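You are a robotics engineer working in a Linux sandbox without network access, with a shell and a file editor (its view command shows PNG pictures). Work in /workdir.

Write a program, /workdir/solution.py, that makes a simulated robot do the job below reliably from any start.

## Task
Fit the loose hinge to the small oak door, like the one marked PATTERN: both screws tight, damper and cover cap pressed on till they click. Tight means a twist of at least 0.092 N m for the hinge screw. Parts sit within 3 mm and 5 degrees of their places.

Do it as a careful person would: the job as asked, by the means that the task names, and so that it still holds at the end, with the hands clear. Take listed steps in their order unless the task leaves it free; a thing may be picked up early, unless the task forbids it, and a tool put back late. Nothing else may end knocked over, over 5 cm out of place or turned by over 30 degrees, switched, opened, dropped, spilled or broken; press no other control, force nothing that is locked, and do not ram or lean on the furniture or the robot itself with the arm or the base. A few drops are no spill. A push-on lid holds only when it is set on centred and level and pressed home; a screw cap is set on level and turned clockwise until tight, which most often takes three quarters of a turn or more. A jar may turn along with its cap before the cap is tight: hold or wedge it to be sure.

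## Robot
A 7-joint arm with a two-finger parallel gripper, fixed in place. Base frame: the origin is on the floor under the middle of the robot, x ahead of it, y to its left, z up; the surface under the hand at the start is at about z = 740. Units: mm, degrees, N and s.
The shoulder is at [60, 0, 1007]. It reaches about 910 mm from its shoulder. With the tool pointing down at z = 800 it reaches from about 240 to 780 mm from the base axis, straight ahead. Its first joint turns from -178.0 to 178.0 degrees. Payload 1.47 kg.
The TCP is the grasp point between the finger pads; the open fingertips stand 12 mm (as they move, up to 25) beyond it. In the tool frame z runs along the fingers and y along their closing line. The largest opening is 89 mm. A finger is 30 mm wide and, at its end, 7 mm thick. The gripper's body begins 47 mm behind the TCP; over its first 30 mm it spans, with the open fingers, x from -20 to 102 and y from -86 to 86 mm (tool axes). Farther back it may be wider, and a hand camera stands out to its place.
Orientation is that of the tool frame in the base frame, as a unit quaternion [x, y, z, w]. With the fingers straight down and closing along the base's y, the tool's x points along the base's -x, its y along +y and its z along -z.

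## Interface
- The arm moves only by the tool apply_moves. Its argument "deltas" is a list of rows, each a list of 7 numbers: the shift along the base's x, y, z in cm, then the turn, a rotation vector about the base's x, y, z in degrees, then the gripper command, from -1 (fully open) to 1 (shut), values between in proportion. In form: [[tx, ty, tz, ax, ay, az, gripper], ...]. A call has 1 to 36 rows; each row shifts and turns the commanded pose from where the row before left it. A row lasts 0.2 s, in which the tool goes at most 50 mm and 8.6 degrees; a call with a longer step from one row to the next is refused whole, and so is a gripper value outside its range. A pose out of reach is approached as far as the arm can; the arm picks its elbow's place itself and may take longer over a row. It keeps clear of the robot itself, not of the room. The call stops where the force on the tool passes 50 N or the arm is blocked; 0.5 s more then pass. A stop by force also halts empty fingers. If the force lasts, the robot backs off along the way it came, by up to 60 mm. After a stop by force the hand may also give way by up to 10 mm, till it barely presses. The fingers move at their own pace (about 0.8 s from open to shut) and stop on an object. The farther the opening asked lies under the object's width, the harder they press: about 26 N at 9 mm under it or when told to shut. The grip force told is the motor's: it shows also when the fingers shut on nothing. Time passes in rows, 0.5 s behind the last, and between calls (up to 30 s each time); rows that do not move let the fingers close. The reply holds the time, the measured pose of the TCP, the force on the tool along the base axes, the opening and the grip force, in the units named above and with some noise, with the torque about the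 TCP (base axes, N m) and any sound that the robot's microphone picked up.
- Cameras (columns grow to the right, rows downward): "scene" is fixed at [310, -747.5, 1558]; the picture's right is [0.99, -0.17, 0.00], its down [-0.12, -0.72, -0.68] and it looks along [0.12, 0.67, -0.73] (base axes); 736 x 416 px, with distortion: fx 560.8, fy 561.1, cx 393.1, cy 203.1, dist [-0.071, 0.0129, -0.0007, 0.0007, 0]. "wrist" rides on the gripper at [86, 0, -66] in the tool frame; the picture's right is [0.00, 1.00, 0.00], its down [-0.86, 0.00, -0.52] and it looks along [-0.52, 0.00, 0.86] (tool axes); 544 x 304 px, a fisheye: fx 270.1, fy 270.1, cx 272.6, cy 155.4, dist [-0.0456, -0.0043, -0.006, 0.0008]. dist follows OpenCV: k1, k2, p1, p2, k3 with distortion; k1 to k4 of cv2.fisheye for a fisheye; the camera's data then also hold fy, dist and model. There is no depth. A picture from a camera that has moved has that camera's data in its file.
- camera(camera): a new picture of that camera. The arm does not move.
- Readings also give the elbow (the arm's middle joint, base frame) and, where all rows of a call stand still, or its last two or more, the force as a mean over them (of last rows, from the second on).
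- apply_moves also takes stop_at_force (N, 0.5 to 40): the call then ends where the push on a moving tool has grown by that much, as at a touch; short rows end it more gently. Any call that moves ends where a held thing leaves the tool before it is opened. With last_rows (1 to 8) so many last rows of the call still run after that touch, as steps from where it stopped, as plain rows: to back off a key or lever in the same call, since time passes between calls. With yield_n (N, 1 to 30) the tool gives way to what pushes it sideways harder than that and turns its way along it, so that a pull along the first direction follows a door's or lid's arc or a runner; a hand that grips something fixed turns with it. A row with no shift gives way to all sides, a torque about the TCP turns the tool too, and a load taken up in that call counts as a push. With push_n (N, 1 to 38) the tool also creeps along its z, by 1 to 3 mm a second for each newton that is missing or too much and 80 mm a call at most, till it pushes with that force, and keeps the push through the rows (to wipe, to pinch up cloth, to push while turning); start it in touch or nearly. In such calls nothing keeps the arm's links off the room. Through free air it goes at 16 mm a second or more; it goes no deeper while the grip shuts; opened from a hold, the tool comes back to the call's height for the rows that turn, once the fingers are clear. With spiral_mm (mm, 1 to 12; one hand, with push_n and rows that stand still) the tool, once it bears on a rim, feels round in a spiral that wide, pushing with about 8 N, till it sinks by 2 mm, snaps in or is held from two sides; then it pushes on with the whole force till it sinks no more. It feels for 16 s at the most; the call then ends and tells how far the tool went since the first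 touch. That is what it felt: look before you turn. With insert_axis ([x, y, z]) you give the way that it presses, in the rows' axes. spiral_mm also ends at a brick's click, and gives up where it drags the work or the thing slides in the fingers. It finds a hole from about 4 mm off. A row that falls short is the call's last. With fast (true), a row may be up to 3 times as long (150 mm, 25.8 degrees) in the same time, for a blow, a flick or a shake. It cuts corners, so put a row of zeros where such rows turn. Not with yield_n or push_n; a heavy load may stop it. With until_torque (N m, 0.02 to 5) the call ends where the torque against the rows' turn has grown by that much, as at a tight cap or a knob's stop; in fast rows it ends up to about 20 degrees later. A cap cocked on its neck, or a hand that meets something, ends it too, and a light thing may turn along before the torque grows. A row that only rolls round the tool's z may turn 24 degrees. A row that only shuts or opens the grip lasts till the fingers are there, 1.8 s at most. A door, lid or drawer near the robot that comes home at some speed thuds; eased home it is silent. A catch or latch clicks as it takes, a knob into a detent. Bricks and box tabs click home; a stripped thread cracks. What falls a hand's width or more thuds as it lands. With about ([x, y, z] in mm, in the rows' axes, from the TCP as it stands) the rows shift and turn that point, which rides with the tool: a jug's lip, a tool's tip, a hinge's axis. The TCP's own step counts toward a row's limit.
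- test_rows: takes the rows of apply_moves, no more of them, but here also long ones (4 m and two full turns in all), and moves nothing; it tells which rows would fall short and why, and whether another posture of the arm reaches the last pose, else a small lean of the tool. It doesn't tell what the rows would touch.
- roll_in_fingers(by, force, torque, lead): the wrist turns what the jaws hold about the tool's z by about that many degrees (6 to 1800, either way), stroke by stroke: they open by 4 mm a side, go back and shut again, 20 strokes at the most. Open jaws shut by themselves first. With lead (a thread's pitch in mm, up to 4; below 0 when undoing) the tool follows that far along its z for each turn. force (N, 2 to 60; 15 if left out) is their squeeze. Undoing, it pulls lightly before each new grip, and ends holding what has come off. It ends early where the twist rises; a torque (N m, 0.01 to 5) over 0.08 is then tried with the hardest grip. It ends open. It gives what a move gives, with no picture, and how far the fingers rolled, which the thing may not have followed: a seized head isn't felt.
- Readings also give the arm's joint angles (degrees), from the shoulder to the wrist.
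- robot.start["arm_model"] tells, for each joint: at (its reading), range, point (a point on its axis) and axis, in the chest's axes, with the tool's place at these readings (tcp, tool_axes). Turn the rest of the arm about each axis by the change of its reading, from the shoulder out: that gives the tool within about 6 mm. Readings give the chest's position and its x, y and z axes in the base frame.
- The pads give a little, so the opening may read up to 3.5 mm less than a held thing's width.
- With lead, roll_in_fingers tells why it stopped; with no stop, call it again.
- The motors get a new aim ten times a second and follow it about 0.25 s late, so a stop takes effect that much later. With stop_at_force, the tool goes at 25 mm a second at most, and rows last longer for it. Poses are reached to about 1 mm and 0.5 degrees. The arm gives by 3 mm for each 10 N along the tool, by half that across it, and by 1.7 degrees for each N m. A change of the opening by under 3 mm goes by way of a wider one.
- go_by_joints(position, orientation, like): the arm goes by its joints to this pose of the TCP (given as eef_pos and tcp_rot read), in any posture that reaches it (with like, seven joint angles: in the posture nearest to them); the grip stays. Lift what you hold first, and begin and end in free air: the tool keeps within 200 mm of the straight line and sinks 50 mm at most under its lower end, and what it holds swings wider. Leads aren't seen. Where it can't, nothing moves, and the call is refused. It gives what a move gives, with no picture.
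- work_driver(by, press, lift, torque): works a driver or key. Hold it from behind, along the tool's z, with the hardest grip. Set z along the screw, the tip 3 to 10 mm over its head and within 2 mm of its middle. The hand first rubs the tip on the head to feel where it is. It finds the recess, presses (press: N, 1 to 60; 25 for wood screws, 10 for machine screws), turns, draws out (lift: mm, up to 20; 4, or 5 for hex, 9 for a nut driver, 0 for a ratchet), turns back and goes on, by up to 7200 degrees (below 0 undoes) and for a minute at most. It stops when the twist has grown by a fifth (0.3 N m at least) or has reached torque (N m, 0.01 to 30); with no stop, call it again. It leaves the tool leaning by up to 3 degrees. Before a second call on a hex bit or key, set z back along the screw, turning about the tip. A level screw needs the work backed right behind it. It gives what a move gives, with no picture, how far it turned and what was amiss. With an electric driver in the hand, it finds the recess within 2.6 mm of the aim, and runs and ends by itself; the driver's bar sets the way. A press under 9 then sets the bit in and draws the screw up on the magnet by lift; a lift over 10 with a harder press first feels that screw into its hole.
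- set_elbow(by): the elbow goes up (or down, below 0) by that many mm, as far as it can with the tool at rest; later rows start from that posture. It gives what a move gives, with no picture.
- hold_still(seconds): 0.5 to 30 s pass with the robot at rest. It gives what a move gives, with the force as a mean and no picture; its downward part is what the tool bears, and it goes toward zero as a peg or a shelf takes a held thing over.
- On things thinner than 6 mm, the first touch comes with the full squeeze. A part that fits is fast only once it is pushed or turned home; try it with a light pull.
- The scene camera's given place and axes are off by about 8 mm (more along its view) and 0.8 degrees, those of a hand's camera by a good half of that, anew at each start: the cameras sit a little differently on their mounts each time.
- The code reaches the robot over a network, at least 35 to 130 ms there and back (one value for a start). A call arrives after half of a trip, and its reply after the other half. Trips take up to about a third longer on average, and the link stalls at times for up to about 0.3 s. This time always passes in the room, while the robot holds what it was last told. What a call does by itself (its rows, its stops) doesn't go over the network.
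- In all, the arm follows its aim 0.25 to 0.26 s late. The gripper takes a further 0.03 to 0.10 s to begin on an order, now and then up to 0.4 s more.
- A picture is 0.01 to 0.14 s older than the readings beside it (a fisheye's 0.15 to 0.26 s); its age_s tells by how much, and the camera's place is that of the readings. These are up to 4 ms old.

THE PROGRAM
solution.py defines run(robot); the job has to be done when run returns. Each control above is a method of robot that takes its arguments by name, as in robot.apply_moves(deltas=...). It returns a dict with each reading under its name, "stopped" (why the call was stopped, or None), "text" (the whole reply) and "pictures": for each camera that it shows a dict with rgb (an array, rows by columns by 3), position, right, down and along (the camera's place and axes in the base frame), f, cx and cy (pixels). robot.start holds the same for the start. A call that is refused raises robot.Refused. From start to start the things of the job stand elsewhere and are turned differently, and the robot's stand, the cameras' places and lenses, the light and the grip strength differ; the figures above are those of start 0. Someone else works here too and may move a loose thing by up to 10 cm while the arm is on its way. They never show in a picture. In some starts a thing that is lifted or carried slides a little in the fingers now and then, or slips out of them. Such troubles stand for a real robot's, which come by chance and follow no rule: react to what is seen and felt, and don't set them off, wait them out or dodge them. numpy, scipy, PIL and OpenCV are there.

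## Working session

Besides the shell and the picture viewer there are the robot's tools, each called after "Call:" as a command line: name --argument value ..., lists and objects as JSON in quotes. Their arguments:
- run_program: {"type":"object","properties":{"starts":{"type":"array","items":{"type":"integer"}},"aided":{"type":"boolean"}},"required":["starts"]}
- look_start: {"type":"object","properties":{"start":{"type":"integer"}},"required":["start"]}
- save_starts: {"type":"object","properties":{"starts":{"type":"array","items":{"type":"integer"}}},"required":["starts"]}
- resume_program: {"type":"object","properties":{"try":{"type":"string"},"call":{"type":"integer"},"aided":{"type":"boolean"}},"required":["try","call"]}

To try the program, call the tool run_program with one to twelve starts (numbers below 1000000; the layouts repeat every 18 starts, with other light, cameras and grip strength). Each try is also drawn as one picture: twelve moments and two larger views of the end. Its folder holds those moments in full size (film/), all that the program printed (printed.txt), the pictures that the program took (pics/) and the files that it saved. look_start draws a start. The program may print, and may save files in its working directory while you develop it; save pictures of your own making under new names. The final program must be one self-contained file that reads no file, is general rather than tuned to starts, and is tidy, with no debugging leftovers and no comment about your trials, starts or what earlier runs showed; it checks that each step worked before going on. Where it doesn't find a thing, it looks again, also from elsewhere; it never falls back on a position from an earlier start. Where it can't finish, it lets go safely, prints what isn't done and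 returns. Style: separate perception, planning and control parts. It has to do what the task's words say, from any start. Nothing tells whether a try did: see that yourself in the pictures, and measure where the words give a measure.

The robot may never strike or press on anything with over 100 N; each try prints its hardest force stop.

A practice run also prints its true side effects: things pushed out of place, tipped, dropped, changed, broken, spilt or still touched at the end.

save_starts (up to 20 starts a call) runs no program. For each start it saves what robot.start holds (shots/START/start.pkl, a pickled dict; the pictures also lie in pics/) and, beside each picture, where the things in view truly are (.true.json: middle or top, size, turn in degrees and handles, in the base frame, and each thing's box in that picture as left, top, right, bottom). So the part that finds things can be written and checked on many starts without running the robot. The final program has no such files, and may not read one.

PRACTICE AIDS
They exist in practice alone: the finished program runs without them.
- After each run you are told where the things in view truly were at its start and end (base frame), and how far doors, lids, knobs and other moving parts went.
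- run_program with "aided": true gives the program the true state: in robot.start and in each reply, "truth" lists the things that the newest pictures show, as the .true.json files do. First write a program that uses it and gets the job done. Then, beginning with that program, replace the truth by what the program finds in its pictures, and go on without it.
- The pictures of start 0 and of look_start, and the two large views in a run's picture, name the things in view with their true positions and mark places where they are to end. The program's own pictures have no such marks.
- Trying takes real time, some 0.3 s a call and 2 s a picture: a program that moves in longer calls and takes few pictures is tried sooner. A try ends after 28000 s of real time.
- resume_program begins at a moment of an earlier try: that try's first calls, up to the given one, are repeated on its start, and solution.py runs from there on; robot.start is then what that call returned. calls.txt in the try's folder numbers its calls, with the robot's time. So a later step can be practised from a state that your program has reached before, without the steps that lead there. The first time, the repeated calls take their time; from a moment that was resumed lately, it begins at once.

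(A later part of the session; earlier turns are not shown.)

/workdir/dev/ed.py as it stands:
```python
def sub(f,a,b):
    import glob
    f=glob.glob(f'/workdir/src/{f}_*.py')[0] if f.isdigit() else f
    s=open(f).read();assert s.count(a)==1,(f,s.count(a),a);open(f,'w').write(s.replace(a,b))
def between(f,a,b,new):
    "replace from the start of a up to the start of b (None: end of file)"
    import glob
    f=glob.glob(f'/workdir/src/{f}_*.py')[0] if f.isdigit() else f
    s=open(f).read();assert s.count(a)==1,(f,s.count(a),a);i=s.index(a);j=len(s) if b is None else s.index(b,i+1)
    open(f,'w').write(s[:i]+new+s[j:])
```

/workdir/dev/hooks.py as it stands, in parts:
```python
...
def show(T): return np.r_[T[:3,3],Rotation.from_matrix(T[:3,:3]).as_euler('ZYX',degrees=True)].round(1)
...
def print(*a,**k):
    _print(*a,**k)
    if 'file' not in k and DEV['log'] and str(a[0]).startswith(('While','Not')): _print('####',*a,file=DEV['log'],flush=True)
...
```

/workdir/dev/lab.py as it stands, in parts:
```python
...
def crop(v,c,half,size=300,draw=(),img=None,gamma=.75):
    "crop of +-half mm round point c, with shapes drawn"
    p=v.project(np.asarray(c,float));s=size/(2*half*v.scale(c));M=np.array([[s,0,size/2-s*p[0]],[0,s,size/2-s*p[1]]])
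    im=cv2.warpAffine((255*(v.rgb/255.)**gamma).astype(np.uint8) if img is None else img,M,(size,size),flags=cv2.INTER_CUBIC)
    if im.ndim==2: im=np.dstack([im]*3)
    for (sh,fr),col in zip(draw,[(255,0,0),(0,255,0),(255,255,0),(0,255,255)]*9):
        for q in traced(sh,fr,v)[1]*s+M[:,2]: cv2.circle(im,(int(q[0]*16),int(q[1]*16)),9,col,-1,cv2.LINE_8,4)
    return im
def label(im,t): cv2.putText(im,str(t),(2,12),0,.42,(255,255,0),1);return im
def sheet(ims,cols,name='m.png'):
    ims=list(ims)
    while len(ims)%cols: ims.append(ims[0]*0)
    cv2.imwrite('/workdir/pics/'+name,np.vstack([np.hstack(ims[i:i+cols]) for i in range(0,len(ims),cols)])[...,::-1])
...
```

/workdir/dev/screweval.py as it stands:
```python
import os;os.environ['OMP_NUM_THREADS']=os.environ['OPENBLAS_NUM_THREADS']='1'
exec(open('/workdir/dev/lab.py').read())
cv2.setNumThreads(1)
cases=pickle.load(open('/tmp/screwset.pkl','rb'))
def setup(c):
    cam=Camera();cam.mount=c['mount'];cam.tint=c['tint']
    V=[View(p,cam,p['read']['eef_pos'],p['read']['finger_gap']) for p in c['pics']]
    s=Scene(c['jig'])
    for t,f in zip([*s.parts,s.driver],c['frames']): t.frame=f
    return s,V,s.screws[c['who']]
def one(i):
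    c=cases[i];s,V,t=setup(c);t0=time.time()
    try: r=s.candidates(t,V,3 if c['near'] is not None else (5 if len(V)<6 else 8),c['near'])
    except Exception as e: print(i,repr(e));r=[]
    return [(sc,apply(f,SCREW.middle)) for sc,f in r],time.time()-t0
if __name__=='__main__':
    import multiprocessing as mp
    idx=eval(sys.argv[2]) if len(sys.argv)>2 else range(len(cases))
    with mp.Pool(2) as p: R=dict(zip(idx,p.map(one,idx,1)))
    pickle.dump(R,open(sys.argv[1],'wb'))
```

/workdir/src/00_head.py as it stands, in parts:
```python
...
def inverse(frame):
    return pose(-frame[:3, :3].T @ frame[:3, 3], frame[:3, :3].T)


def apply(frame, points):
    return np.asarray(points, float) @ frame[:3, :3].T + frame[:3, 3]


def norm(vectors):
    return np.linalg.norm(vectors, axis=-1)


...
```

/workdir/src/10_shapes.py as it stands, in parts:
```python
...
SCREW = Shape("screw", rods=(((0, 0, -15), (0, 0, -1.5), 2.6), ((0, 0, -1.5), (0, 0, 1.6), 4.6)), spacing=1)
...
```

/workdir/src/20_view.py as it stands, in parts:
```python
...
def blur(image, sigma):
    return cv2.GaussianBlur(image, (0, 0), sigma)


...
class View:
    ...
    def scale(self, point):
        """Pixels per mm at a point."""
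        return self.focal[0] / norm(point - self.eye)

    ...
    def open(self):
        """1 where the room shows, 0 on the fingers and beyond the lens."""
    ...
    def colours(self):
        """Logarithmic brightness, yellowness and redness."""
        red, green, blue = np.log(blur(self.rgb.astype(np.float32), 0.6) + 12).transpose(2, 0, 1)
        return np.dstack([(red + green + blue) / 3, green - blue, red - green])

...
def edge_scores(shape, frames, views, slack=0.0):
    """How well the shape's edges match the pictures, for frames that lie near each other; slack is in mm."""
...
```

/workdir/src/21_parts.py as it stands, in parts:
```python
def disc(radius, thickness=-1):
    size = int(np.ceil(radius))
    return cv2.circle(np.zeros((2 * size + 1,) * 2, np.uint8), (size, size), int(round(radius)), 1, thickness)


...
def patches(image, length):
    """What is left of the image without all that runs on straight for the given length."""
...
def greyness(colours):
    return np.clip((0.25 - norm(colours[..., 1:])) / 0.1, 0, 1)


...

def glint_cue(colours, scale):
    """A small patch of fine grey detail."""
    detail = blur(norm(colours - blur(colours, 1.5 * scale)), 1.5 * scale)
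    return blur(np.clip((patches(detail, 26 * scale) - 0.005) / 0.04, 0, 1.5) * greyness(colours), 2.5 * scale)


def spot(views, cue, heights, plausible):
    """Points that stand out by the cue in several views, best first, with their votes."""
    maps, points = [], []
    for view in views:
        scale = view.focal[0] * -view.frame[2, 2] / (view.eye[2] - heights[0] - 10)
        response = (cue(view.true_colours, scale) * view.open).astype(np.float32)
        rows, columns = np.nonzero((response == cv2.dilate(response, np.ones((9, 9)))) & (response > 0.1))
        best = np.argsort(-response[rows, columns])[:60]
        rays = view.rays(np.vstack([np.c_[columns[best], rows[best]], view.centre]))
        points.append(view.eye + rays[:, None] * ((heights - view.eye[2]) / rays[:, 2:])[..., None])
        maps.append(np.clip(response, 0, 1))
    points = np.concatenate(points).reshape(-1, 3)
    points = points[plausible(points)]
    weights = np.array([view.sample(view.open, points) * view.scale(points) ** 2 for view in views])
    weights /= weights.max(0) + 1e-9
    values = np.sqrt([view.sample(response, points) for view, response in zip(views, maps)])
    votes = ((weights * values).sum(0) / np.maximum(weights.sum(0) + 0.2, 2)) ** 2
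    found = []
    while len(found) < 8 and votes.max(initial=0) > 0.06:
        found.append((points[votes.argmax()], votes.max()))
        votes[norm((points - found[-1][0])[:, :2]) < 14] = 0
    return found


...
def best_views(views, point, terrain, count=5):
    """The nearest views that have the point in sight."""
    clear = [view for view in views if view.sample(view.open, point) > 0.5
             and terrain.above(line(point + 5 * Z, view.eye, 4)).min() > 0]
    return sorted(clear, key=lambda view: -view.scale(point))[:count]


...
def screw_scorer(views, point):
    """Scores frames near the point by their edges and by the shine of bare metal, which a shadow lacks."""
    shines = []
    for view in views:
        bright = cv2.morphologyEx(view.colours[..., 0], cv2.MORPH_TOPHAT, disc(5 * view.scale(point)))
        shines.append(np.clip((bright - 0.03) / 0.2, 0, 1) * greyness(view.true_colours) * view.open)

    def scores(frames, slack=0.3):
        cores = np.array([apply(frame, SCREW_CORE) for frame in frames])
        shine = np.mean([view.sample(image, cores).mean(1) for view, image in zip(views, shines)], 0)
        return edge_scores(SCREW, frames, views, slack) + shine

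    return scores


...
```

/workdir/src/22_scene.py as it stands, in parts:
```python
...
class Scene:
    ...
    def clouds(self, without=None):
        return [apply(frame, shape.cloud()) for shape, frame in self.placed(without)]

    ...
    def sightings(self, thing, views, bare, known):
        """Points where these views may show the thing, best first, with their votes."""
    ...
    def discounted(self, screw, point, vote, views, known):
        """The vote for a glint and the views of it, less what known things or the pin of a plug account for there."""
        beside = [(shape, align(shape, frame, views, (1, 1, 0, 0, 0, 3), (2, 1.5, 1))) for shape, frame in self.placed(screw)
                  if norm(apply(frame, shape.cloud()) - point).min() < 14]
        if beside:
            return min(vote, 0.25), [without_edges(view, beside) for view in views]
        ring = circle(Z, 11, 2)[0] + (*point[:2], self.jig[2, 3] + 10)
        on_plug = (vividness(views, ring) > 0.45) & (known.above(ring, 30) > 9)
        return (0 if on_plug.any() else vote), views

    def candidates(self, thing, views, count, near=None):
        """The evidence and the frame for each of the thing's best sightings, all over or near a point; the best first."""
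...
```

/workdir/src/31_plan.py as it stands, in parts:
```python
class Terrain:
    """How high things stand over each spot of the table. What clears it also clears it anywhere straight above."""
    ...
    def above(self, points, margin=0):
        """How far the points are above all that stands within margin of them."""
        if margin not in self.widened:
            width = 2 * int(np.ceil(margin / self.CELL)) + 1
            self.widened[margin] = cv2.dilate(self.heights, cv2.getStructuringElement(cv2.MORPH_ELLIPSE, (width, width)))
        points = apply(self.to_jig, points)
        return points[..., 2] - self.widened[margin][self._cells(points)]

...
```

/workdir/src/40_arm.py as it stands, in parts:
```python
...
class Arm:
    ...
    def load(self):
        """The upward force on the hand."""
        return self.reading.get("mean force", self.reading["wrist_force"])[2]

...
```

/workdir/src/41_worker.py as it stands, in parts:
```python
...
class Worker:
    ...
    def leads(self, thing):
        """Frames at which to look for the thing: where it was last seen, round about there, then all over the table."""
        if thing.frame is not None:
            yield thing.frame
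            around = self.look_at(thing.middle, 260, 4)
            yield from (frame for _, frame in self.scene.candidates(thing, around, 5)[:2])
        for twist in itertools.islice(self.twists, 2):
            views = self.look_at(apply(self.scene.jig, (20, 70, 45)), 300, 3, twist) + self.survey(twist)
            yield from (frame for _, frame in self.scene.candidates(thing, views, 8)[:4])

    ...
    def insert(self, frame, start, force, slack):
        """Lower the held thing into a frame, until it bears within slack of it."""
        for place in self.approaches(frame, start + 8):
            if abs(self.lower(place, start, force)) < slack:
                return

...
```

View /workdir/pics/m.png

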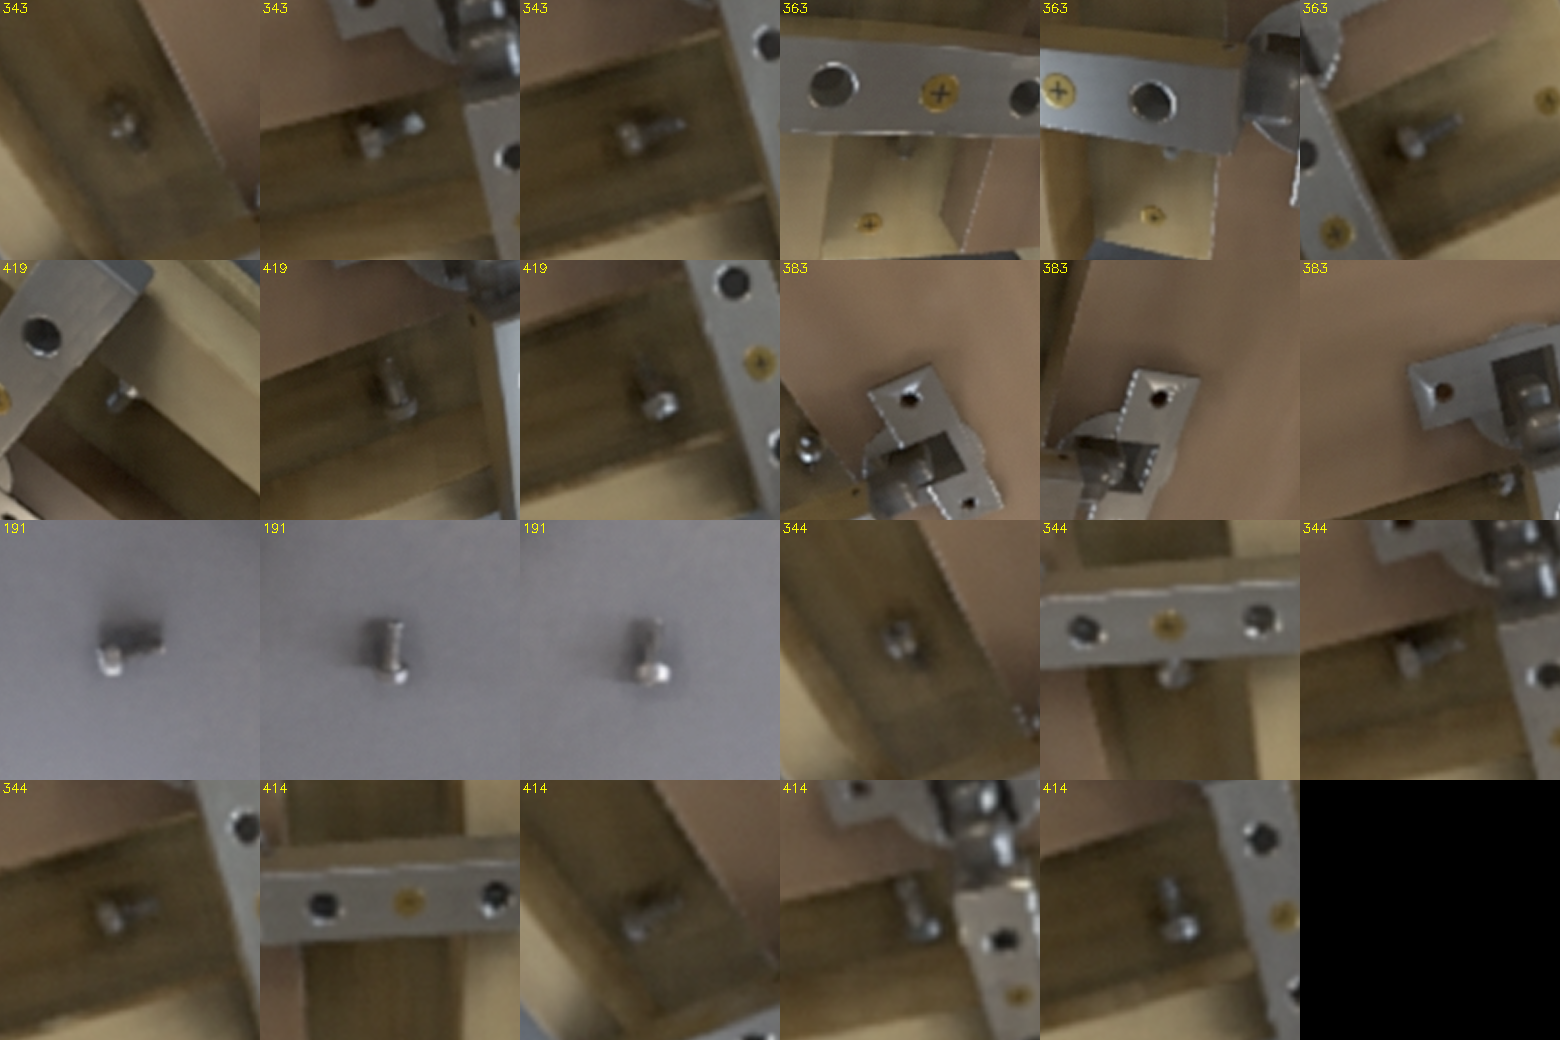

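```bash
cd /workdir && cat > /tmp/q2.py <<'EOF'
exec(open('/workdir/dev/screweval.py').read().split("if __name__")[0])
ims=[]
def g2(colours,scale):
    chroma=norm(colours[...,1:])
    return np.clip((np.maximum(0.25,0.8*blur(chroma,6*scale))-chroma)/0.1,0,1)
def u8(a): return (255*np.clip(a,0,1)).astype(np.uint8)
for i in (343,419,414):
    c=cases[i];s,V,t=setup(c);p=c['true']
    for v in V:
        sc=v.scale(p);col=v.true_colours;ch=norm(col[...,1:])
        detail = blur(norm(col - blur(col, 1.5 * sc)), 1.5 * sc)
        pale=patches(3-blur(ch,sc*.7),26*sc)
        ims+=[label(crop(v,p,50,190,img=m),f"{i}") for m in (None,u8(ch),u8(greyness(col)),u8(g2(col,sc)),u8((patches(detail,26*sc)-.005)/.04),u8(glint_cue(col,sc)),u8(pale/.3))]
sheet(ims,7)
EOF
python3 /tmp/q2.py
```

```text
(no output)
```

View /workdir/pics/m.png

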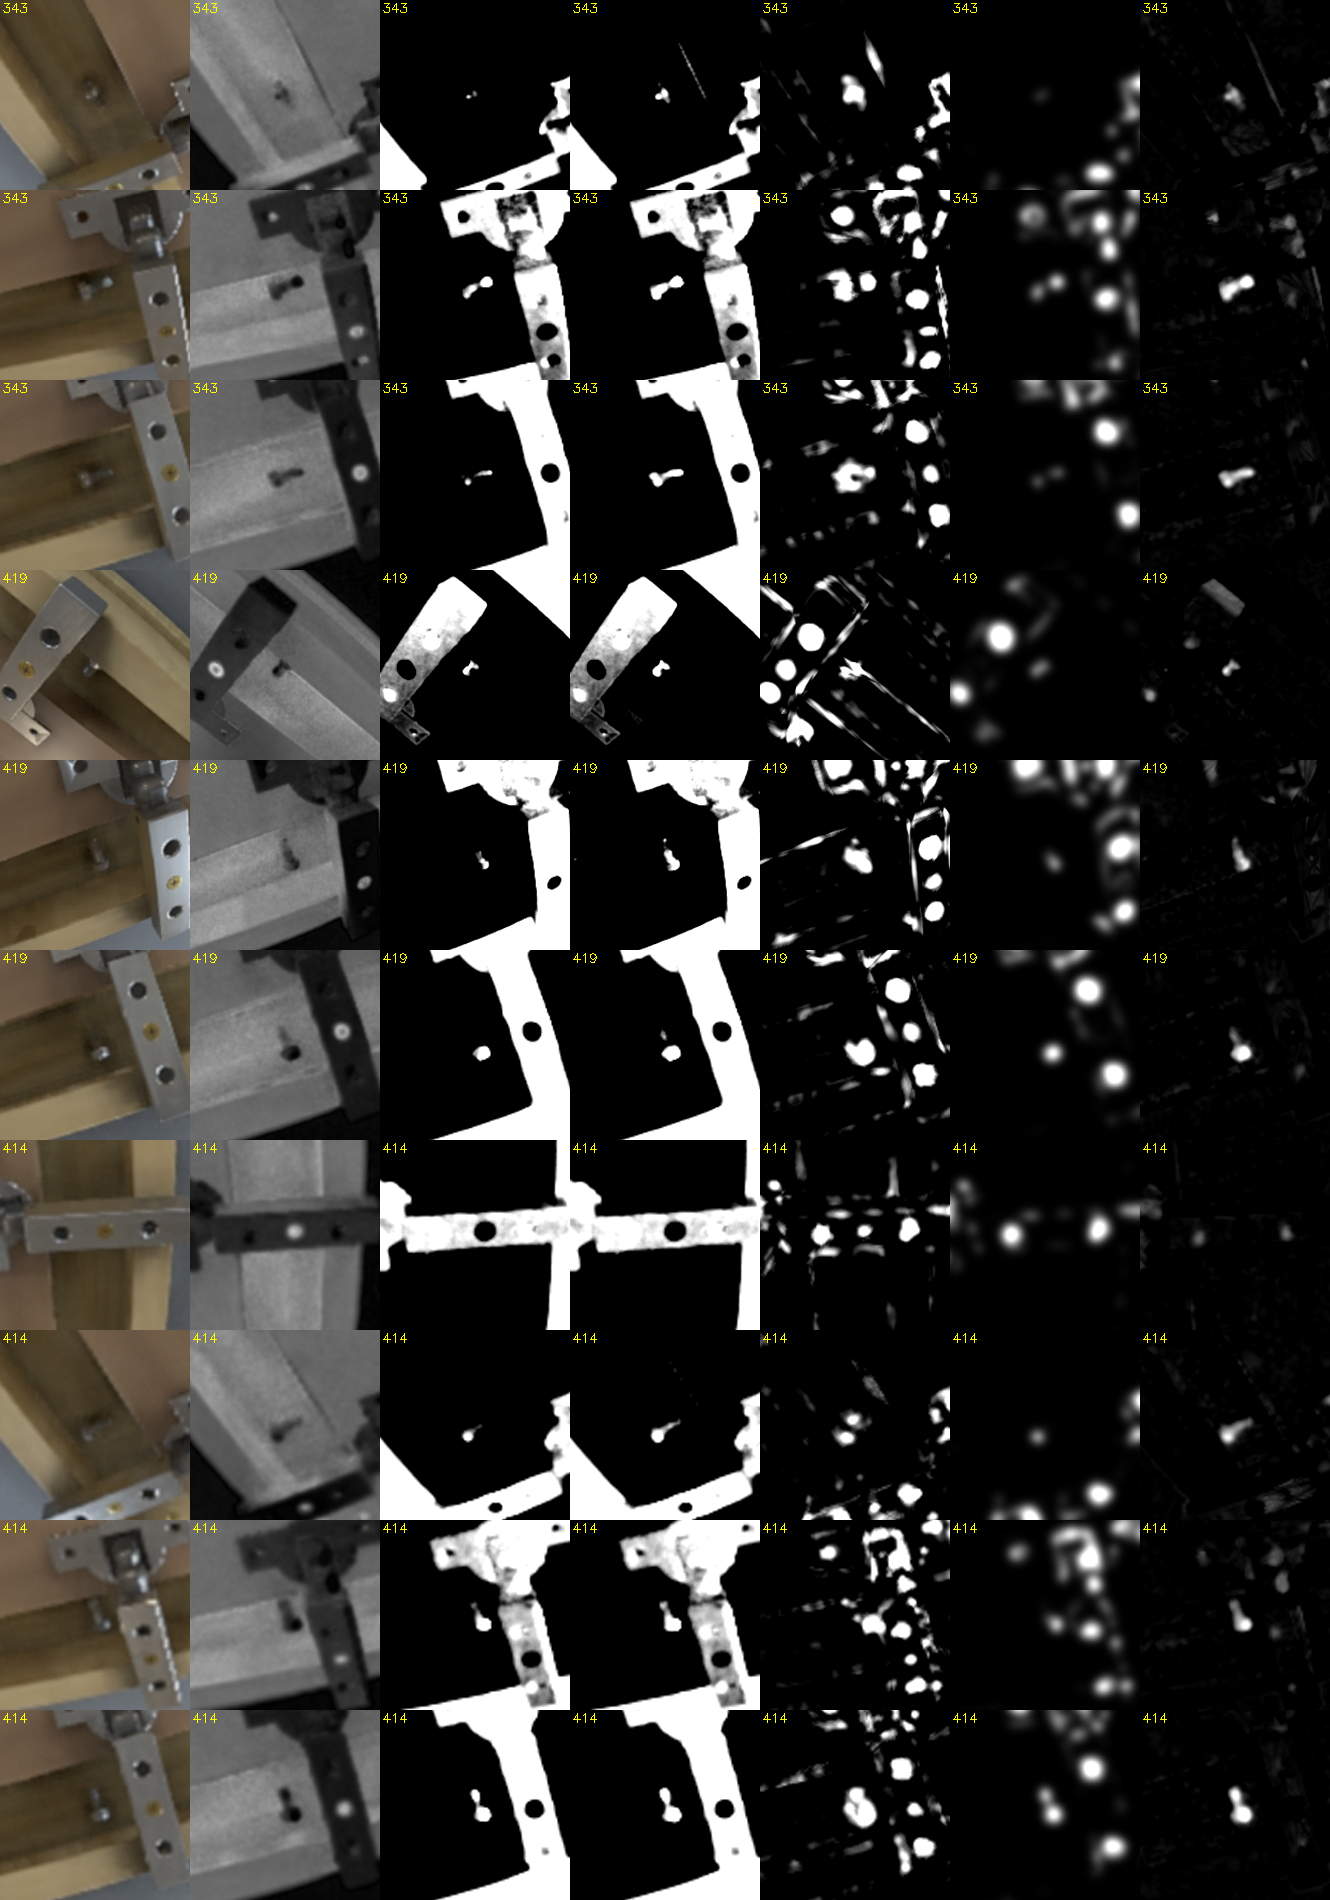

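```bash
cd /workdir && cp -r src src_old9 && python3 - <<'EOF'
import sys;sys.path.insert(0,'dev')
from ed import *
sub('21','''def glint_cue(colours, scale):
    """A small patch of fine grey detail."""
    detail = blur(norm(colours - blur(colours, 1.5 * scale)), 1.5 * scale)
    return blur(np.clip((patches(detail, 26 * scale) - 0.005) / 0.04, 0, 1.5) * greyness(colours), 2.5 * scale)
''','''def paleness(colours, scale):
    """How far a small patch lacks the colour round it, as steel does on wood even in the shade."""
    chroma = blur(norm(colours[..., 1:]), 0.7 * scale)
    return np.clip((patches(6 - chroma, 26 * scale) - 0.06) / 0.15, 0, 1) * (blur(greyness(colours), 6 * scale) < 0.35)


def glint_cue(colours, scale):
    """A small patch that is pale or has fine grey detail."""
    detail = blur(norm(colours - blur(colours, 1.5 * scale)), 1.5 * scale)
    glint = np.clip((patches(detail, 26 * scale) - 0.005) / 0.04, 0, 1.5) * greyness(colours)
    return blur(np.maximum(glint, 1.5 * paleness(colours, scale)), 2.5 * scale)
''')
sub('21','''        bright = cv2.morphologyEx(view.colours[..., 0], cv2.MORPH_TOPHAT, disc(5 * view.scale(point)))
        shines.append(np.clip((bright - 0.03) / 0.2, 0, 1) * greyness(view.true_colours) * view.open)
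''','''        colours, scale = view.true_colours, view.scale(point)
        bright = np.clip((cv2.morphologyEx(colours[..., 0], cv2.MORPH_TOPHAT, disc(5 * scale)) - 0.03) / 0.2, 0, 1)
        shines.append(np.maximum(bright * greyness(colours), 0.7 * paleness(colours, scale)) * view.open)
''')
sub('22','min(vote, 0.25)','min(vote, 0.1)')
EOF
cat > /tmp/idx.py <<'EOF'
[i for i in range(431) if not 42<=i<=156 or i in (64,77,128,130,133)]
EOF
time python3 dev/screweval.py /tmp/se1.pkl "$(cat /tmp/idx.py)"; python3 dev/screwrep.py /tmp/se0.pkl /tmp/se1.pkl | cut -c1-200
```

```text
186 052_start79 106 3 near [-124.  -75.    8.] true [-123.  -74.    8.] | -1 0.00 bad 0.00 None | -1 0.00 bad 0.00 None
191 052_start79 189 3 near [-139. -146.    4.] true [-141. -146.    3.] | -1 0.00 bad 1.55 [-147. -144.    8.] | -1 0.00 bad 1.55 [-147. -144.    8.]
195 052_start79 337 4 near None true [120. -83.   3.] | 0 1.15 bad 0.99 [  6. -29.  34.] | -1 0.00 bad 1.13 [ 52. 227.  34.]
219 057_start92 133 3 near [ 6. 23. 38.] true [  3. -84.   3.] | -1 0.00 bad 1.15 [ 7. 27. 34.] | -1 0.00 bad 1.00 [ 7. 27. 34.]
272 061_start128 164 4 near None true [112. -92.   3.] | 1 1.45 bad 2.13 [-36. 337.   4.] | 1 1.45 bad 2.13 [-36. 337.   4.]
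343 071_start161 252 3 near [-40.  38.  21.] true [-42.  31.  15.] | -1 0.00 bad 0.00 None | 0 1.74 bad 0.00 None
344 071_start161 264 4 near None true [-42.  31.  15.] | -1 0.00 bad 0.97 [ 6. 29. 34.] | 0 1.62 bad 0.67 [ -1. -23.  34.]
345 071_start161 273 3 near [ 6. 29. 34.] true [-42.  31.  15.] | -1 0.00 bad 1.18 [ 7. 28. 34.] | -1 0.00 bad 1.03 [ 7. 28. 34.]
348 071_start161 325 3 near [-43.  31.  16.] true [-42.  31.  15.] | 0 1.26 bad 0.00 None | 0 1.95 bad 0.00 None
349 071_start161 334 3 near [ 8. 28. 34.] true [-42.  31.  15.] | -1 0.00 bad 1.16 [ 7. 28. 34.] | -1 0.00 bad 1.01 [ 7. 28. 34.]
354 071_start161 416 3 near [-42.  45.  16.] true [-42.  43.  15.] | 0 1.38 bad 0.00 None | 0 2.18 bad 0.00 None
355 071_start161 428 4 near None true [-42.  43.  15.] | -1 0.00 bad 1.00 [ 5. 28. 34.] | 0 1.81 bad 0.85 [ 5. 28. 34.]
356 071_start161 437 3 near [ 5. 28. 34.] true [-42.  43.  15.] | -1 0.00 bad 1.17 [ 7. 28. 34.] | -1 0.00 bad 1.02 [ 7. 28. 34.]
363 071_start161 607 3 near [-39. -35.  16.] true [-38. -27.  15.] | -1 0.00 bad 1.47 [-40. -22.  20.] | 0 1.59 bad 0.00 None
366 071_start161 730 3 near [-50.  20.  17.] true [-41.  15.  15.] | -1 0.00 bad 0.00 None | -1 0.00 bad 0.00 None
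367 071_start161 742 4 near None true [-41.  15.  15.] | -1 0.00 bad 0.84 [-32. 417.   4.] | -1 0.00 bad 0.87 [-36. 225.  16.]
370 071_start161 792 10 near None true [-41.  15.  15.] | 1 0.87 bad 0.88 [ 8. 28. 34.] | 0 1.20 bad 0.73 [ 8. 28. 34.]
371 071_start161 803 3 near [ 8. 28. 34.] true [-41.  15.  15.] | -1 0.00 bad 1.19 [ 7. 28. 34.] | -1 0.00 bad 1.04 [ 7. 28. 34.]
378 072_start161 120 3 near [ 6. 24. 38.] true [-37.   7.  15.] | -1 0.00 bad 1.10 [ 6. 28. 34.] | -1 0.00 bad 0.95 [ 6. 28. 34.]
379 072_start161 132 4 near None true [-37.   7.  15.] | -1 0.00 bad 1.04 [ 6. 29. 34.] | -1 0.00 bad 0.89 [ 6. 29. 34.]
380 072_start161 141 3 near [ 6. 29. 34.] true [-37.   7.  15.] | -1 0.00 bad 1.17 [ 8. 28. 34.] | -1 0.00 bad 1.02 [ 8. 28. 34.]
382 072_start161 186 10 near None true [-37.   7.  15.] | -1 0.00 bad 0.83 [ 8. 28. 34.] | -1 0.00 bad 0.68 [ 8. 28. 34.]
383 072_start161 196 3 near [ 8. 28. 34.] true [-37.   7.  15.] | -1 0.00 bad 1.22 [ 8. 28. 34.] | -1 0.00 bad 1.07 [ 8. 28. 34.]
386 072_start161 250 10 near None true [-37.   7.  15.] | -1 0.00 bad 0.75 [ 8. 28. 34.] | -1 0.00 bad 0.60 [ 8. 28. 34.]
388 072_start161 301 4 near None true [-37.   7.  15.] | -1 0.00 bad 1.03 [ 6. 28. 34.] | -1 0.00 bad 0.88 [ 6. 28. 34.]
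393 072_start161 694 3 near [-38.   6.  16.] true [-37.   7.  15.] | 0 1.35 bad 0.00 None | 0 1.82 bad 0.00 None
395 072_start161 743 3 near [-38.   6.  16.] true [-37.   7.  15.] | 0 1.09 bad 0.00 None | 0 1.81 bad 0.00 None
414 074_start161 158 4 near None true [-47.  25.  15.] | -1 0.00 bad 1.30 [-121. -206.    8.] | -1 0.00 bad 1.30 [-121. -206.    8.]
415 074_start161 167 3 near [ 6. 28. 34.] true [-47.  25.  15.] | -1 0.00 bad 1.08 [ 8. 27. 34.] | -1 0.00 bad 0.93 [ 8. 27. 34.]
417 074_start161 212 10 near None true [-47.  25.  15.] | 3 0.67 bad 1.25 [-119. -206.    8.] | 1 1.13 bad 1.25 [-119. -206.    8.]
418 074_start161 222 3 near [ 8. 28. 34.] true [-47.  25.  15.] | -1 0.00 bad 1.19 [ 9. 27. 34.] | -1 0.00 bad 1.04 [ 9. 27. 34.]
419 074_start161 231 3 near [-47.  24.  16.] true [-47.  25.  15.] | 0 1.17 bad 0.00 None | 0 1.52 bad 0.00 None
422 074_start161 285 10 near None true [-47.  25.  15.] | 1 0.84 bad 1.20 [-118. -205.    8.] | 1 1.14 bad 1.20 [-118. -205.    8.]
423 074_start161 295 3 near [-46.  24.  16.] true [-47.  25.  15.] | 0 1.19 bad 0.00 None | 0 1.49 bad 0.00 None
425 074_start161 358 4 near None true [-47.  25.  15.] | -1 0.00 bad 1.06 [-121. -206.    8.] | -1 0.00 bad 1.06 [-121. -206.    8.]
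427 074_start161 482 3 near [-45.  24.  16.] true [-47.  25.  15.] | 0 1.17 bad 0.00 None | 0 1.58 bad 0.00 None
notfirst, unsure, false>1.05, false>1.4, far notfirst, far missed
[[ 5 12 12  2 13  9]
 [ 3  3  2  1 11  8]]
real	2m31.658s
user	4m57.083s
sys	0m3.224s
```

```bash
cd /workdir && cat > /tmp/q3.py <<'EOF'
exec(open('/workdir/dev/screweval.py').read().split("if __name__")[0])
for i in eval(sys.argv[1]):
    c=cases[i];s,V,t=setup(c);J=inverse(c['jig'])
    bare, known = Terrain(s.jig), Terrain(s.jig, s.clouds(t))
    print(i,'true',apply(J,c['true']).round(),[None if x.frame is None else apply(J,x.middle).round() for x in s.screws],c['who'])
    print('  ',[(tuple(apply(J,p).round().astype(int).tolist()),round(float(v),2),len(best_views(V,p,known))) for p,v in s.sightings(t,V,bare,known)])
EOF
python3 /tmp/q3.py "186,191,195,366,367,414,425,417,422,379"; sed -n 140,233p src/20_view.py
```

```text
186 true [-123.  -74.    8.] [array([-124.,  -75.,    8.]), array([ 140., -119.,    8.])] 0
   [((5, -27, 34), 0.59, 3), ((-119, 1, 2), 0.43, 3), ((5, 24, 34), 0.28, 2), ((-61, 15, 16), 0.26, 0), ((-94, 81, 8), 0.26, 2), ((-45, 244, 26), 0.25, 1), ((-41, 262, 14), 0.25, 1), ((59, 265, 12), 0.25, 0)]
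191 true [-141. -146.    3.] [array([-139., -146.,    4.]), array([ 140., -119.,    8.])] 0
   [((-143, -144, 4), 0.88, 3), ((-6, -19, 40), 0.67, 2), ((-8, -37, 44), 0.61, 2), ((4, 15, 22), 0.49, 0), ((9, -14, 24), 0.36, 0), ((-22, 14, 40), 0.35, 0), ((-343, -206, 10), 0.32, 2), ((-29, 42, 26), 0.3, 1)]
195 true [120. -83.   3.] [array([ 6., 24., 30.]), array([ 82., -51.,  35.])] 1
   [((107, 277, 2), 0.5, 2), ((112, 262, 12), 0.44, 2), ((5, -24, 34), 0.43, 4), ((35, 288, 2), 0.42, 1), ((62, 217, 44), 0.31, 2), ((117, 247, 22), 0.28, 2), ((63, -332, 6), 0.27, 1), ((122, -81, 12), 0.27, 3)]
366 true [-41.  15.  15.] [array([-50.,  20.,  17.]), array([-120., -204.,    8.])] 0
   [((-56, 361, 14), 0.8, 2), ((-116, -194, 14), 0.79, 3), ((-126, -211, 6), 0.77, 0), ((-61, 390, 2), 0.67, 1), ((-30, 372, 10), 0.67, 2), ((8, -22, 34), 0.63, 3), ((7, 27, 34), 0.59, 3), ((58, 285, 2), 0.51, 0)]
367 true [-41.  15.  15.] [array([-50.,  20.,  17.]), array([-120., -204.,    8.])] 0
   [((-43, 354, 14), 0.67, 2), ((-127, -211, 4), 0.64, 1), ((7, -21, 34), 0.55, 4), ((-42, 408, 6), 0.51, 2), ((-31, 231, 18), 0.49, 1), ((-117, -191, 14), 0.45, 3), ((8, 28, 34), 0.34, 4), ((-38, 15, 22), 0.33, 4)]
414 true [-47.  25.  15.] [array([ -94., -205.,    8.]), array([-120., -204.,    8.])] 1
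   [((-35, 367, 6), 0.84, 3), ((-117, -202, 10), 0.81, 3), ((-125, -214, 4), 0.71, 3), ((8, -23, 34), 0.68, 4), ((7, 23, 34), 0.65, 4), ((-29, 354, 14), 0.61, 3), ((-52, 23, 18), 0.48, 3), ((-59, 362, 14), 0.45, 3)]
425 true [-47.  25.  15.] [array([ -94., -205.,    8.]), array([-120., -204.,    8.])] 1
   [((-38, 360, 8), 0.81, 3), ((-117, -202, 12), 0.72, 3), ((8, 24, 34), 0.68, 4), ((9, -23, 34), 0.66, 4), ((-125, -218, 4), 0.48, 3), ((-58, 360, 14), 0.47, 3), ((-50, 24, 18), 0.39, 3), ((-51, 411, 2), 0.28, 3)]
417 true [-47.  25.  15.] [array([ -94., -205.,    8.]), array([-120., -204.,    8.])] 1
   [((-119, -206, 12), 0.75, 4), ((-44, 23, 14), 0.53, 5), ((7, 24, 34), 0.53, 5), ((8, -23, 34), 0.46, 5), ((-8, -13, 22), 0.4, 0), ((-77, 258, 4), 0.23, 0), ((12, -9, 24), 0.2, 0), ((451, 409, 14), 0.18, 3)]
422 true [-47.  25.  15.] [array([ -94., -205.,    8.]), array([-120., -204.,    8.])] 1
   [((-117, -204, 14), 0.7, 3), ((8, 24, 34), 0.5, 5), ((8, -24, 34), 0.45, 5), ((-49, 23, 18), 0.44, 5), ((-9, -12, 24), 0.38, 0), ((-79, 260, 6), 0.32, 0), ((-35, 365, 8), 0.2, 5), ((25, -272, 6), 0.16, 3)]
379 true [-37.   7.  15.] [array([ 6., 24., 38.]), array([-120., -204.,    8.])] 0
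   [((-34, 364, 8), 0.77, 3), ((-126, -214, 2), 0.63, 0), ((6, 24, 34), 0.61, 4), ((8, -22, 34), 0.57, 4), ((-60, 361, 12), 0.4, 3), ((-42, 228, 14), 0.29, 0), ((-52, 404, 10), 0.29, 3), ((-31, 17, 26), 0.25, 3)]
    middle, total, count = frames[len(frames) // 2], np.zeros(len(frames)), 20
    for view in views:
        points, _, across = traced(shape, middle, view)
        field = view.soft_edges(slack * view.scale(middle[:3, 3]))
        seen = inverse(view.frame) @ frames
        pixels = view.pixels(points @ seen[:, :3, :3].transpose(0, 2, 1) + seen[:, None, :3, 3])
        total += np.einsum("fpk,pk->f", pick(field, pixels), doubled(across))
        count += len(points)
    return total / count


def match_edges(shape, frame, view, reach):
    """For each edge point, the picture's edge within about reach pixels: points, normals, line offsets and weights."""
    points, pixels, across = traced(shape, frame, view)
    steps = np.arange(-2 * reach - 1, 2 * reach + 1.1, 0.5)
    profile = np.einsum("psk,pk->ps", pick(view.edges, pixels[:, None] + steps[:, None] * across[:, None]), doubled(across))
    before, here, after = profile[:, :-4], profile[:, 2:-2], profile[:, 4:]
    peaks = np.minimum(here, 1.2) * (here >= np.maximum(profile[:, 1:-3], profile[:, 3:-1])) * (here > 0.15)
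    best = np.arange(len(points)), np.argmax(peaks * np.exp(-0.5 * (steps[2:-2] / reach) ** 2), 1)
    between = np.clip((after - before) / np.maximum(4 * here - 2 * after - 2 * before, 1e-3), -0.5, 0.5)
    return points, across, (pixels * across).sum(1) + steps[2:-2][best[1]] + between[best], peaks[best]


def align(shape, frame, views, spread, reaches=(4, 3, 2, 1.5, 1, 1), anchor=None, mount_spread=np.zeros(6)):
    """Pull the shape's edges onto those in the pictures, and return its frame.

    The spreads say how far the frame (see nudge) and the camera's mount may be off; the camera takes the better mount.
    """
    anchor = pose(apply(frame, shape.middle)) if anchor is None else anchor
    spread = np.r_[spread, mount_spread]
    free, step = np.flatnonzero(spread), np.zeros(12)

    def seen_as(view, step):
        return nudge(nudge(frame, step, anchor), step[6:], view.frame)

    def errors(step):
        return np.concatenate([(view.project(apply(seen_as(view, step), points)) * across).sum(1) - offsets
                               for view, (points, across, offsets, _) in zip(views, matches)])

    for reach in reaches:
        matches = [match_edges(shape, seen_as(view, step), view, reach) for view in views]
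        trust, error = np.concatenate([match[3] for match in matches]), errors(step)
        slopes = np.stack([(errors(step + 0.01 * np.eye(12)[k]) - error) / 0.01 for k in free], 1)
        change = np.zeros(len(free))
        for _ in range(4):
            weighted = slopes.T * trust / (1 + ((error + slopes @ change) / (0.6 * reach)) ** 2) / 2
            change = -np.linalg.solve(weighted @ slopes + np.diag(spread[free] ** -2.0),
                                      weighted @ error + step[free] / spread[free] ** 2)
        step[free] += change
    views[0].camera.mount = views[0].camera.mount @ inverse(pose(step[6:9], rot(step[9:])))
    return nudge(frame, step, anchor)


def guess_jig(views):
    """The two likeliest frames of the jig, from the colours of its pine frame and its oak door seen from above."""
    cell, half, centre = 6.0, 56, np.array([30.0, 95, 0])
    ground = lattice(*[np.arange(-1200, 1200, cell)] * 2, [TABLE_HEIGHT + 22])[:, :, 0]
    tints, cover = 0, 0.3
    for view in views:
        shown = view.sample(view.open, ground)
        tint = view.sample(blur(view.colours, 1), ground)[..., 1:] * (shown[..., None] * np.float32([1, 1.5]))
        tints += np.clip(tint - blur(tint, 12) * (shown / (blur(shown, 12) + 1e-3))[..., None], -0.25, 0.25)
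        cover += shown[..., None]
    x, y = np.moveaxis(lattice(*[np.arange(-half, half + 1) * cell] * 2) + centre[:2], -1, 0)
    template = np.zeros((*x.shape, 2), np.float32)
    for box in JIG.boxes[::-1]:
        template[(x > box[0]) & (x < box[1]) & (y > box[2]) & (y < box[3])] = (0.35, 0.5) if box is JIG.boxes[0] else (0.55, 0.35)
    template = blur(template, 0.8) - blur(template, 5)
    found = []
    for heading in range(0, 360, 4):
        turned = cv2.warpAffine(template, cv2.getRotationMatrix2D((half, half), heading, 1), x.shape)
        _, score, _, (column, row) = cv2.minMaxLoc(cv2.matchTemplate(tints / cover, turned, cv2.TM_CCORR))
        place = shift(*ground[row + half, column + half, :2], TABLE_HEIGHT)
        found.append((score, place @ turn(z=heading) @ pose(-centre)))
    frames = [frame for _, frame in sorted(found, key=score_of, reverse=True)]
    return frames[0], next(frame for frame in frames if angle_between(frame[:3, 0], frames[0][:3, 0]) > 25)


def find_jig(views):
    """The jig's frame, the correction of the camera's mount, and how well the edges match with both."""
    results = []
    for guess in guess_jig(views):
        frames = [nudge(guess, (x, y, 0, 0, 0, heading), guess @ pose(JIG.middle))
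                  for x, y, heading in itertools.product(range(-15, 16, 5), range(-15, 16, 5), (-3, -1.5, 0, 1.5, 3))]
        results += zip(edge_scores(JIG, frames, views, slack=4), frames)
    return calibrate(max(results, key=score_of)[1], views, (8, 6, 4, 3, 2, 1.5, 1))


def calibrate(jig, views, reaches):
    """Fit the jig's frame and the camera's mount together; the camera takes the new mount."""
    jig = align(JIG, jig, views, (10, 10, 5, 0, 0, 3), reaches, mount_spread=(5, 5, 8, 1, 1, 1))
    return jig, edge_scores(JIG, [jig], views)[0]
```

```bash
cd /workdir && python3 - <<'EOF'
import sys;sys.path.insert(0,'dev')
from ed import *
sub('21','while len(found) < 8 and','while len(found) < 14 and')
sub('41','self.scene.candidates(thing, around, 5)[:2]','self.scene.candidates(thing, around, 10)[:2]')
sub('41','self.scene.candidates(thing, views, 8)[:4]','self.scene.candidates(thing, views, 10)[:4]')
EOF
sed -i 's/(5 if len(V)<6 else 8)/10/' dev/screweval.py
time python3 dev/screweval.py /tmp/se2.pkl "$(cat /tmp/idx.py)"; python3 dev/screwrep.py /tmp/se2.pkl | cut -c1-200
```

```text
41 044_start64 365 4 near None true [  7. -23.  39.] | 1 1.47 bad 1.77 [-129.  383.    4.]
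186 052_start79 106 3 near [-124.  -75.    8.] true [-123.  -74.    8.] | -1 0.00 bad 0.00 None
191 052_start79 189 3 near [-139. -146.    4.] true [-141. -146.    3.] | 1 0.67 bad 1.55 [-147. -144.    8.]
272 061_start128 164 4 near None true [112. -92.   3.] | 1 1.45 bad 2.13 [-36. 337.   4.]
366 071_start161 730 3 near [-50.  20.  17.] true [-41.  15.  15.] | 0 1.04 bad 0.00 None
379 072_start161 132 4 near None true [-37.   7.  15.] | -1 0.00 bad 0.89 [ 6. 29. 34.]
382 072_start161 186 10 near None true [-37.   7.  15.] | -1 0.00 bad 0.68 [ 8. 28. 34.]
383 072_start161 196 3 near [ 8. 28. 34.] true [-37.   7.  15.] | -1 0.00 bad 1.07 [ 8. 28. 34.]
386 072_start161 250 10 near None true [-37.   7.  15.] | -1 0.00 bad 0.60 [ 8. 28. 34.]
388 072_start161 301 4 near None true [-37.   7.  15.] | -1 0.00 bad 0.88 [ 6. 28. 34.]
405 073_start161 229 3 near [ 6. 24. 38.] true [-127.  -63.    8.] | -1 0.00 bad 1.35 [13. 26. 34.]
417 074_start161 212 10 near None true [-47.  25.  15.] | 1 1.13 bad 1.25 [-119. -206.    8.]
422 074_start161 285 10 near None true [-47.  25.  15.] | 1 1.14 bad 1.20 [-118. -205.    8.]
notfirst, unsure, false>1.05, false>1.4, far notfirst, far missed
[[2 3 3 1 8 4]]
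real	3m20.860s
user	6m34.289s
sys	0m3.334s
```

```bash
cd /workdir && cat > /tmp/q2.py <<'EOF'
exec(open('/workdir/dev/screweval.py').read().split("if __name__")[0])
ims=[];R=pickle.load(open('/tmp/se2.pkl','rb'))
for i in (405,41,186,191,272,366):
    c=cases[i];s,V,t=setup(c)
    p=R[i][0][0][1] if R[i][0] else c['true']
    ims+= [label(crop(v,p,35,260),f"{i}") for v in V[:3]]
sheet(ims,6)
EOF
python3 /tmp/q2.py
```

```text
(no output)
```

View /workdir/pics/m.png

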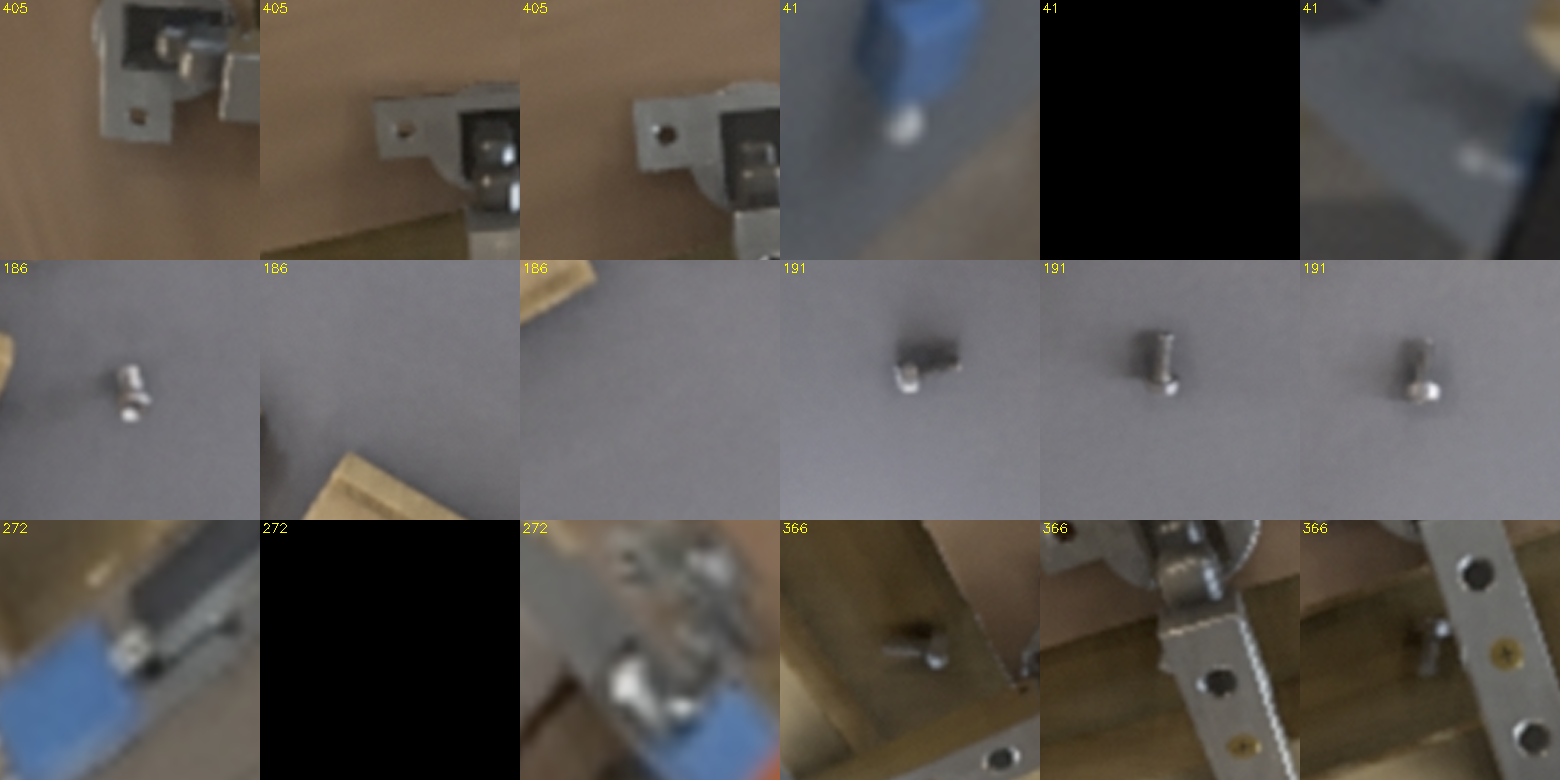

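```bash
cd /workdir && cat > /tmp/q4.py <<'EOF'
exec(open('/workdir/dev/screweval.py').read().split("if __name__")[0])
for i in eval(sys.argv[1]):
    c=cases[i];s,V,t=setup(c);J=inverse(c['jig'])
    bare, known = Terrain(s.jig), Terrain(s.jig, s.clouds(t));print(i,'hinge',show(J@s.hinge.frame))
    for p,v in s.sightings(t,V,bare,known):
        if norm((p-c['near'])[:2])>32: continue
        cl=best_views(V,p,known)
        if not cl: continue
        v2,cl2=s.discounted(t,p,v,cl,known)
        floors = {p[2] - bare.above(p) + step for step in (0, bare.above(p, 4) - known.above(p, 4))}
        sc,fr=max((t.fit(cl2,p,f) for f in floors),key=score_of)
        print('  ',apply(J,p).round(),len(cl),'vote %.2f %.2f score %.2f edge %.2f'%(v,v2,sc,edge_scores(SCREW,[fr],cl2,.3)[0]),apply(J@fr,SCREW.middle).round())
EOF
python3 /tmp/q4.py "405,383,13,16,366,191,375,376"
```

```text
405 hinge [-0.05  0.29 31.57 -0.11  0.1   0.17]
   [11. 23. 36.] 3 vote 0.43 0.10 score 1.25 edge 0.53 [13. 26. 34.]
383 hinge [-0.    0.33 31.29 -0.15 -0.11  0.18]
   [ 6. 28. 34.] 3 vote 0.84 0.10 score 0.97 edge 0.23 [ 8. 28. 34.]
   [13. 11. 44.] 3 vote 0.34 0.10 score 0.75 edge 0.16 [12. 21. 34.]
13 hinge [-0.3  -0.02 30.83 -0.43 -0.15  0.43]
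   [  6. -25.  36.] 3 vote 0.57 0.10 score 1.34 edge 0.58 [ 12. -22.  36.]
   [ 20. -21.  38.] 3 vote 0.36 0.10 score 1.30 edge 0.57 [ 12. -21.  34.]
16 hinge [-0.17 -0.37 31.76  0.12 -0.38  0.29]
   [-8. 31. 36.] 3 vote 0.82 0.10 score 1.40 edge 0.51 [-1. 29. 34.]
   [ 6. 25. 34.] 3 vote 0.79 0.10 score 1.40 edge 0.52 [-1. 29. 34.]
366 hinge [-0.    0.25 31.52 -0.18  0.06  0.25]
   [-37.  15.  22.] 3 vote 0.32 0.32 score 0.72 edge 0.34 [-43.  16.  16.]
191 hinge [ 0.38 -0.32 31.05 -0.4   0.1  -0.02]
   [-143. -144.    4.] 3 vote 0.88 0.88 score 0.67 edge 0.25 [-147. -144.    8.]
   [-130. -152.   12.] 3 vote 0.23 0.23 score 0.44 edge 0.31 [-139. -144.    4.]
375 hinge [-0.    0.25 31.52 -0.18  0.06  0.25]
   [-15. -26.  44.] 3 vote 0.88 0.88 score 1.44 edge 0.65 [-14. -26.  39.]
   [  8. -23.  34.] 3 vote 0.64 0.10 score 0.71 edge 0.17 [  5. -23.  34.]
376 hinge [-0.    0.25 31.52 -0.18  0.06  0.25]
   [-18.  41.  36.] 3 vote 0.82 0.82 score 1.39 edge 0.50 [-15.  36.  34.]
   [ 8. 26. 34.] 3 vote 0.68 0.10 score 0.80 edge 0.09 [ 8. 28. 34.]
```

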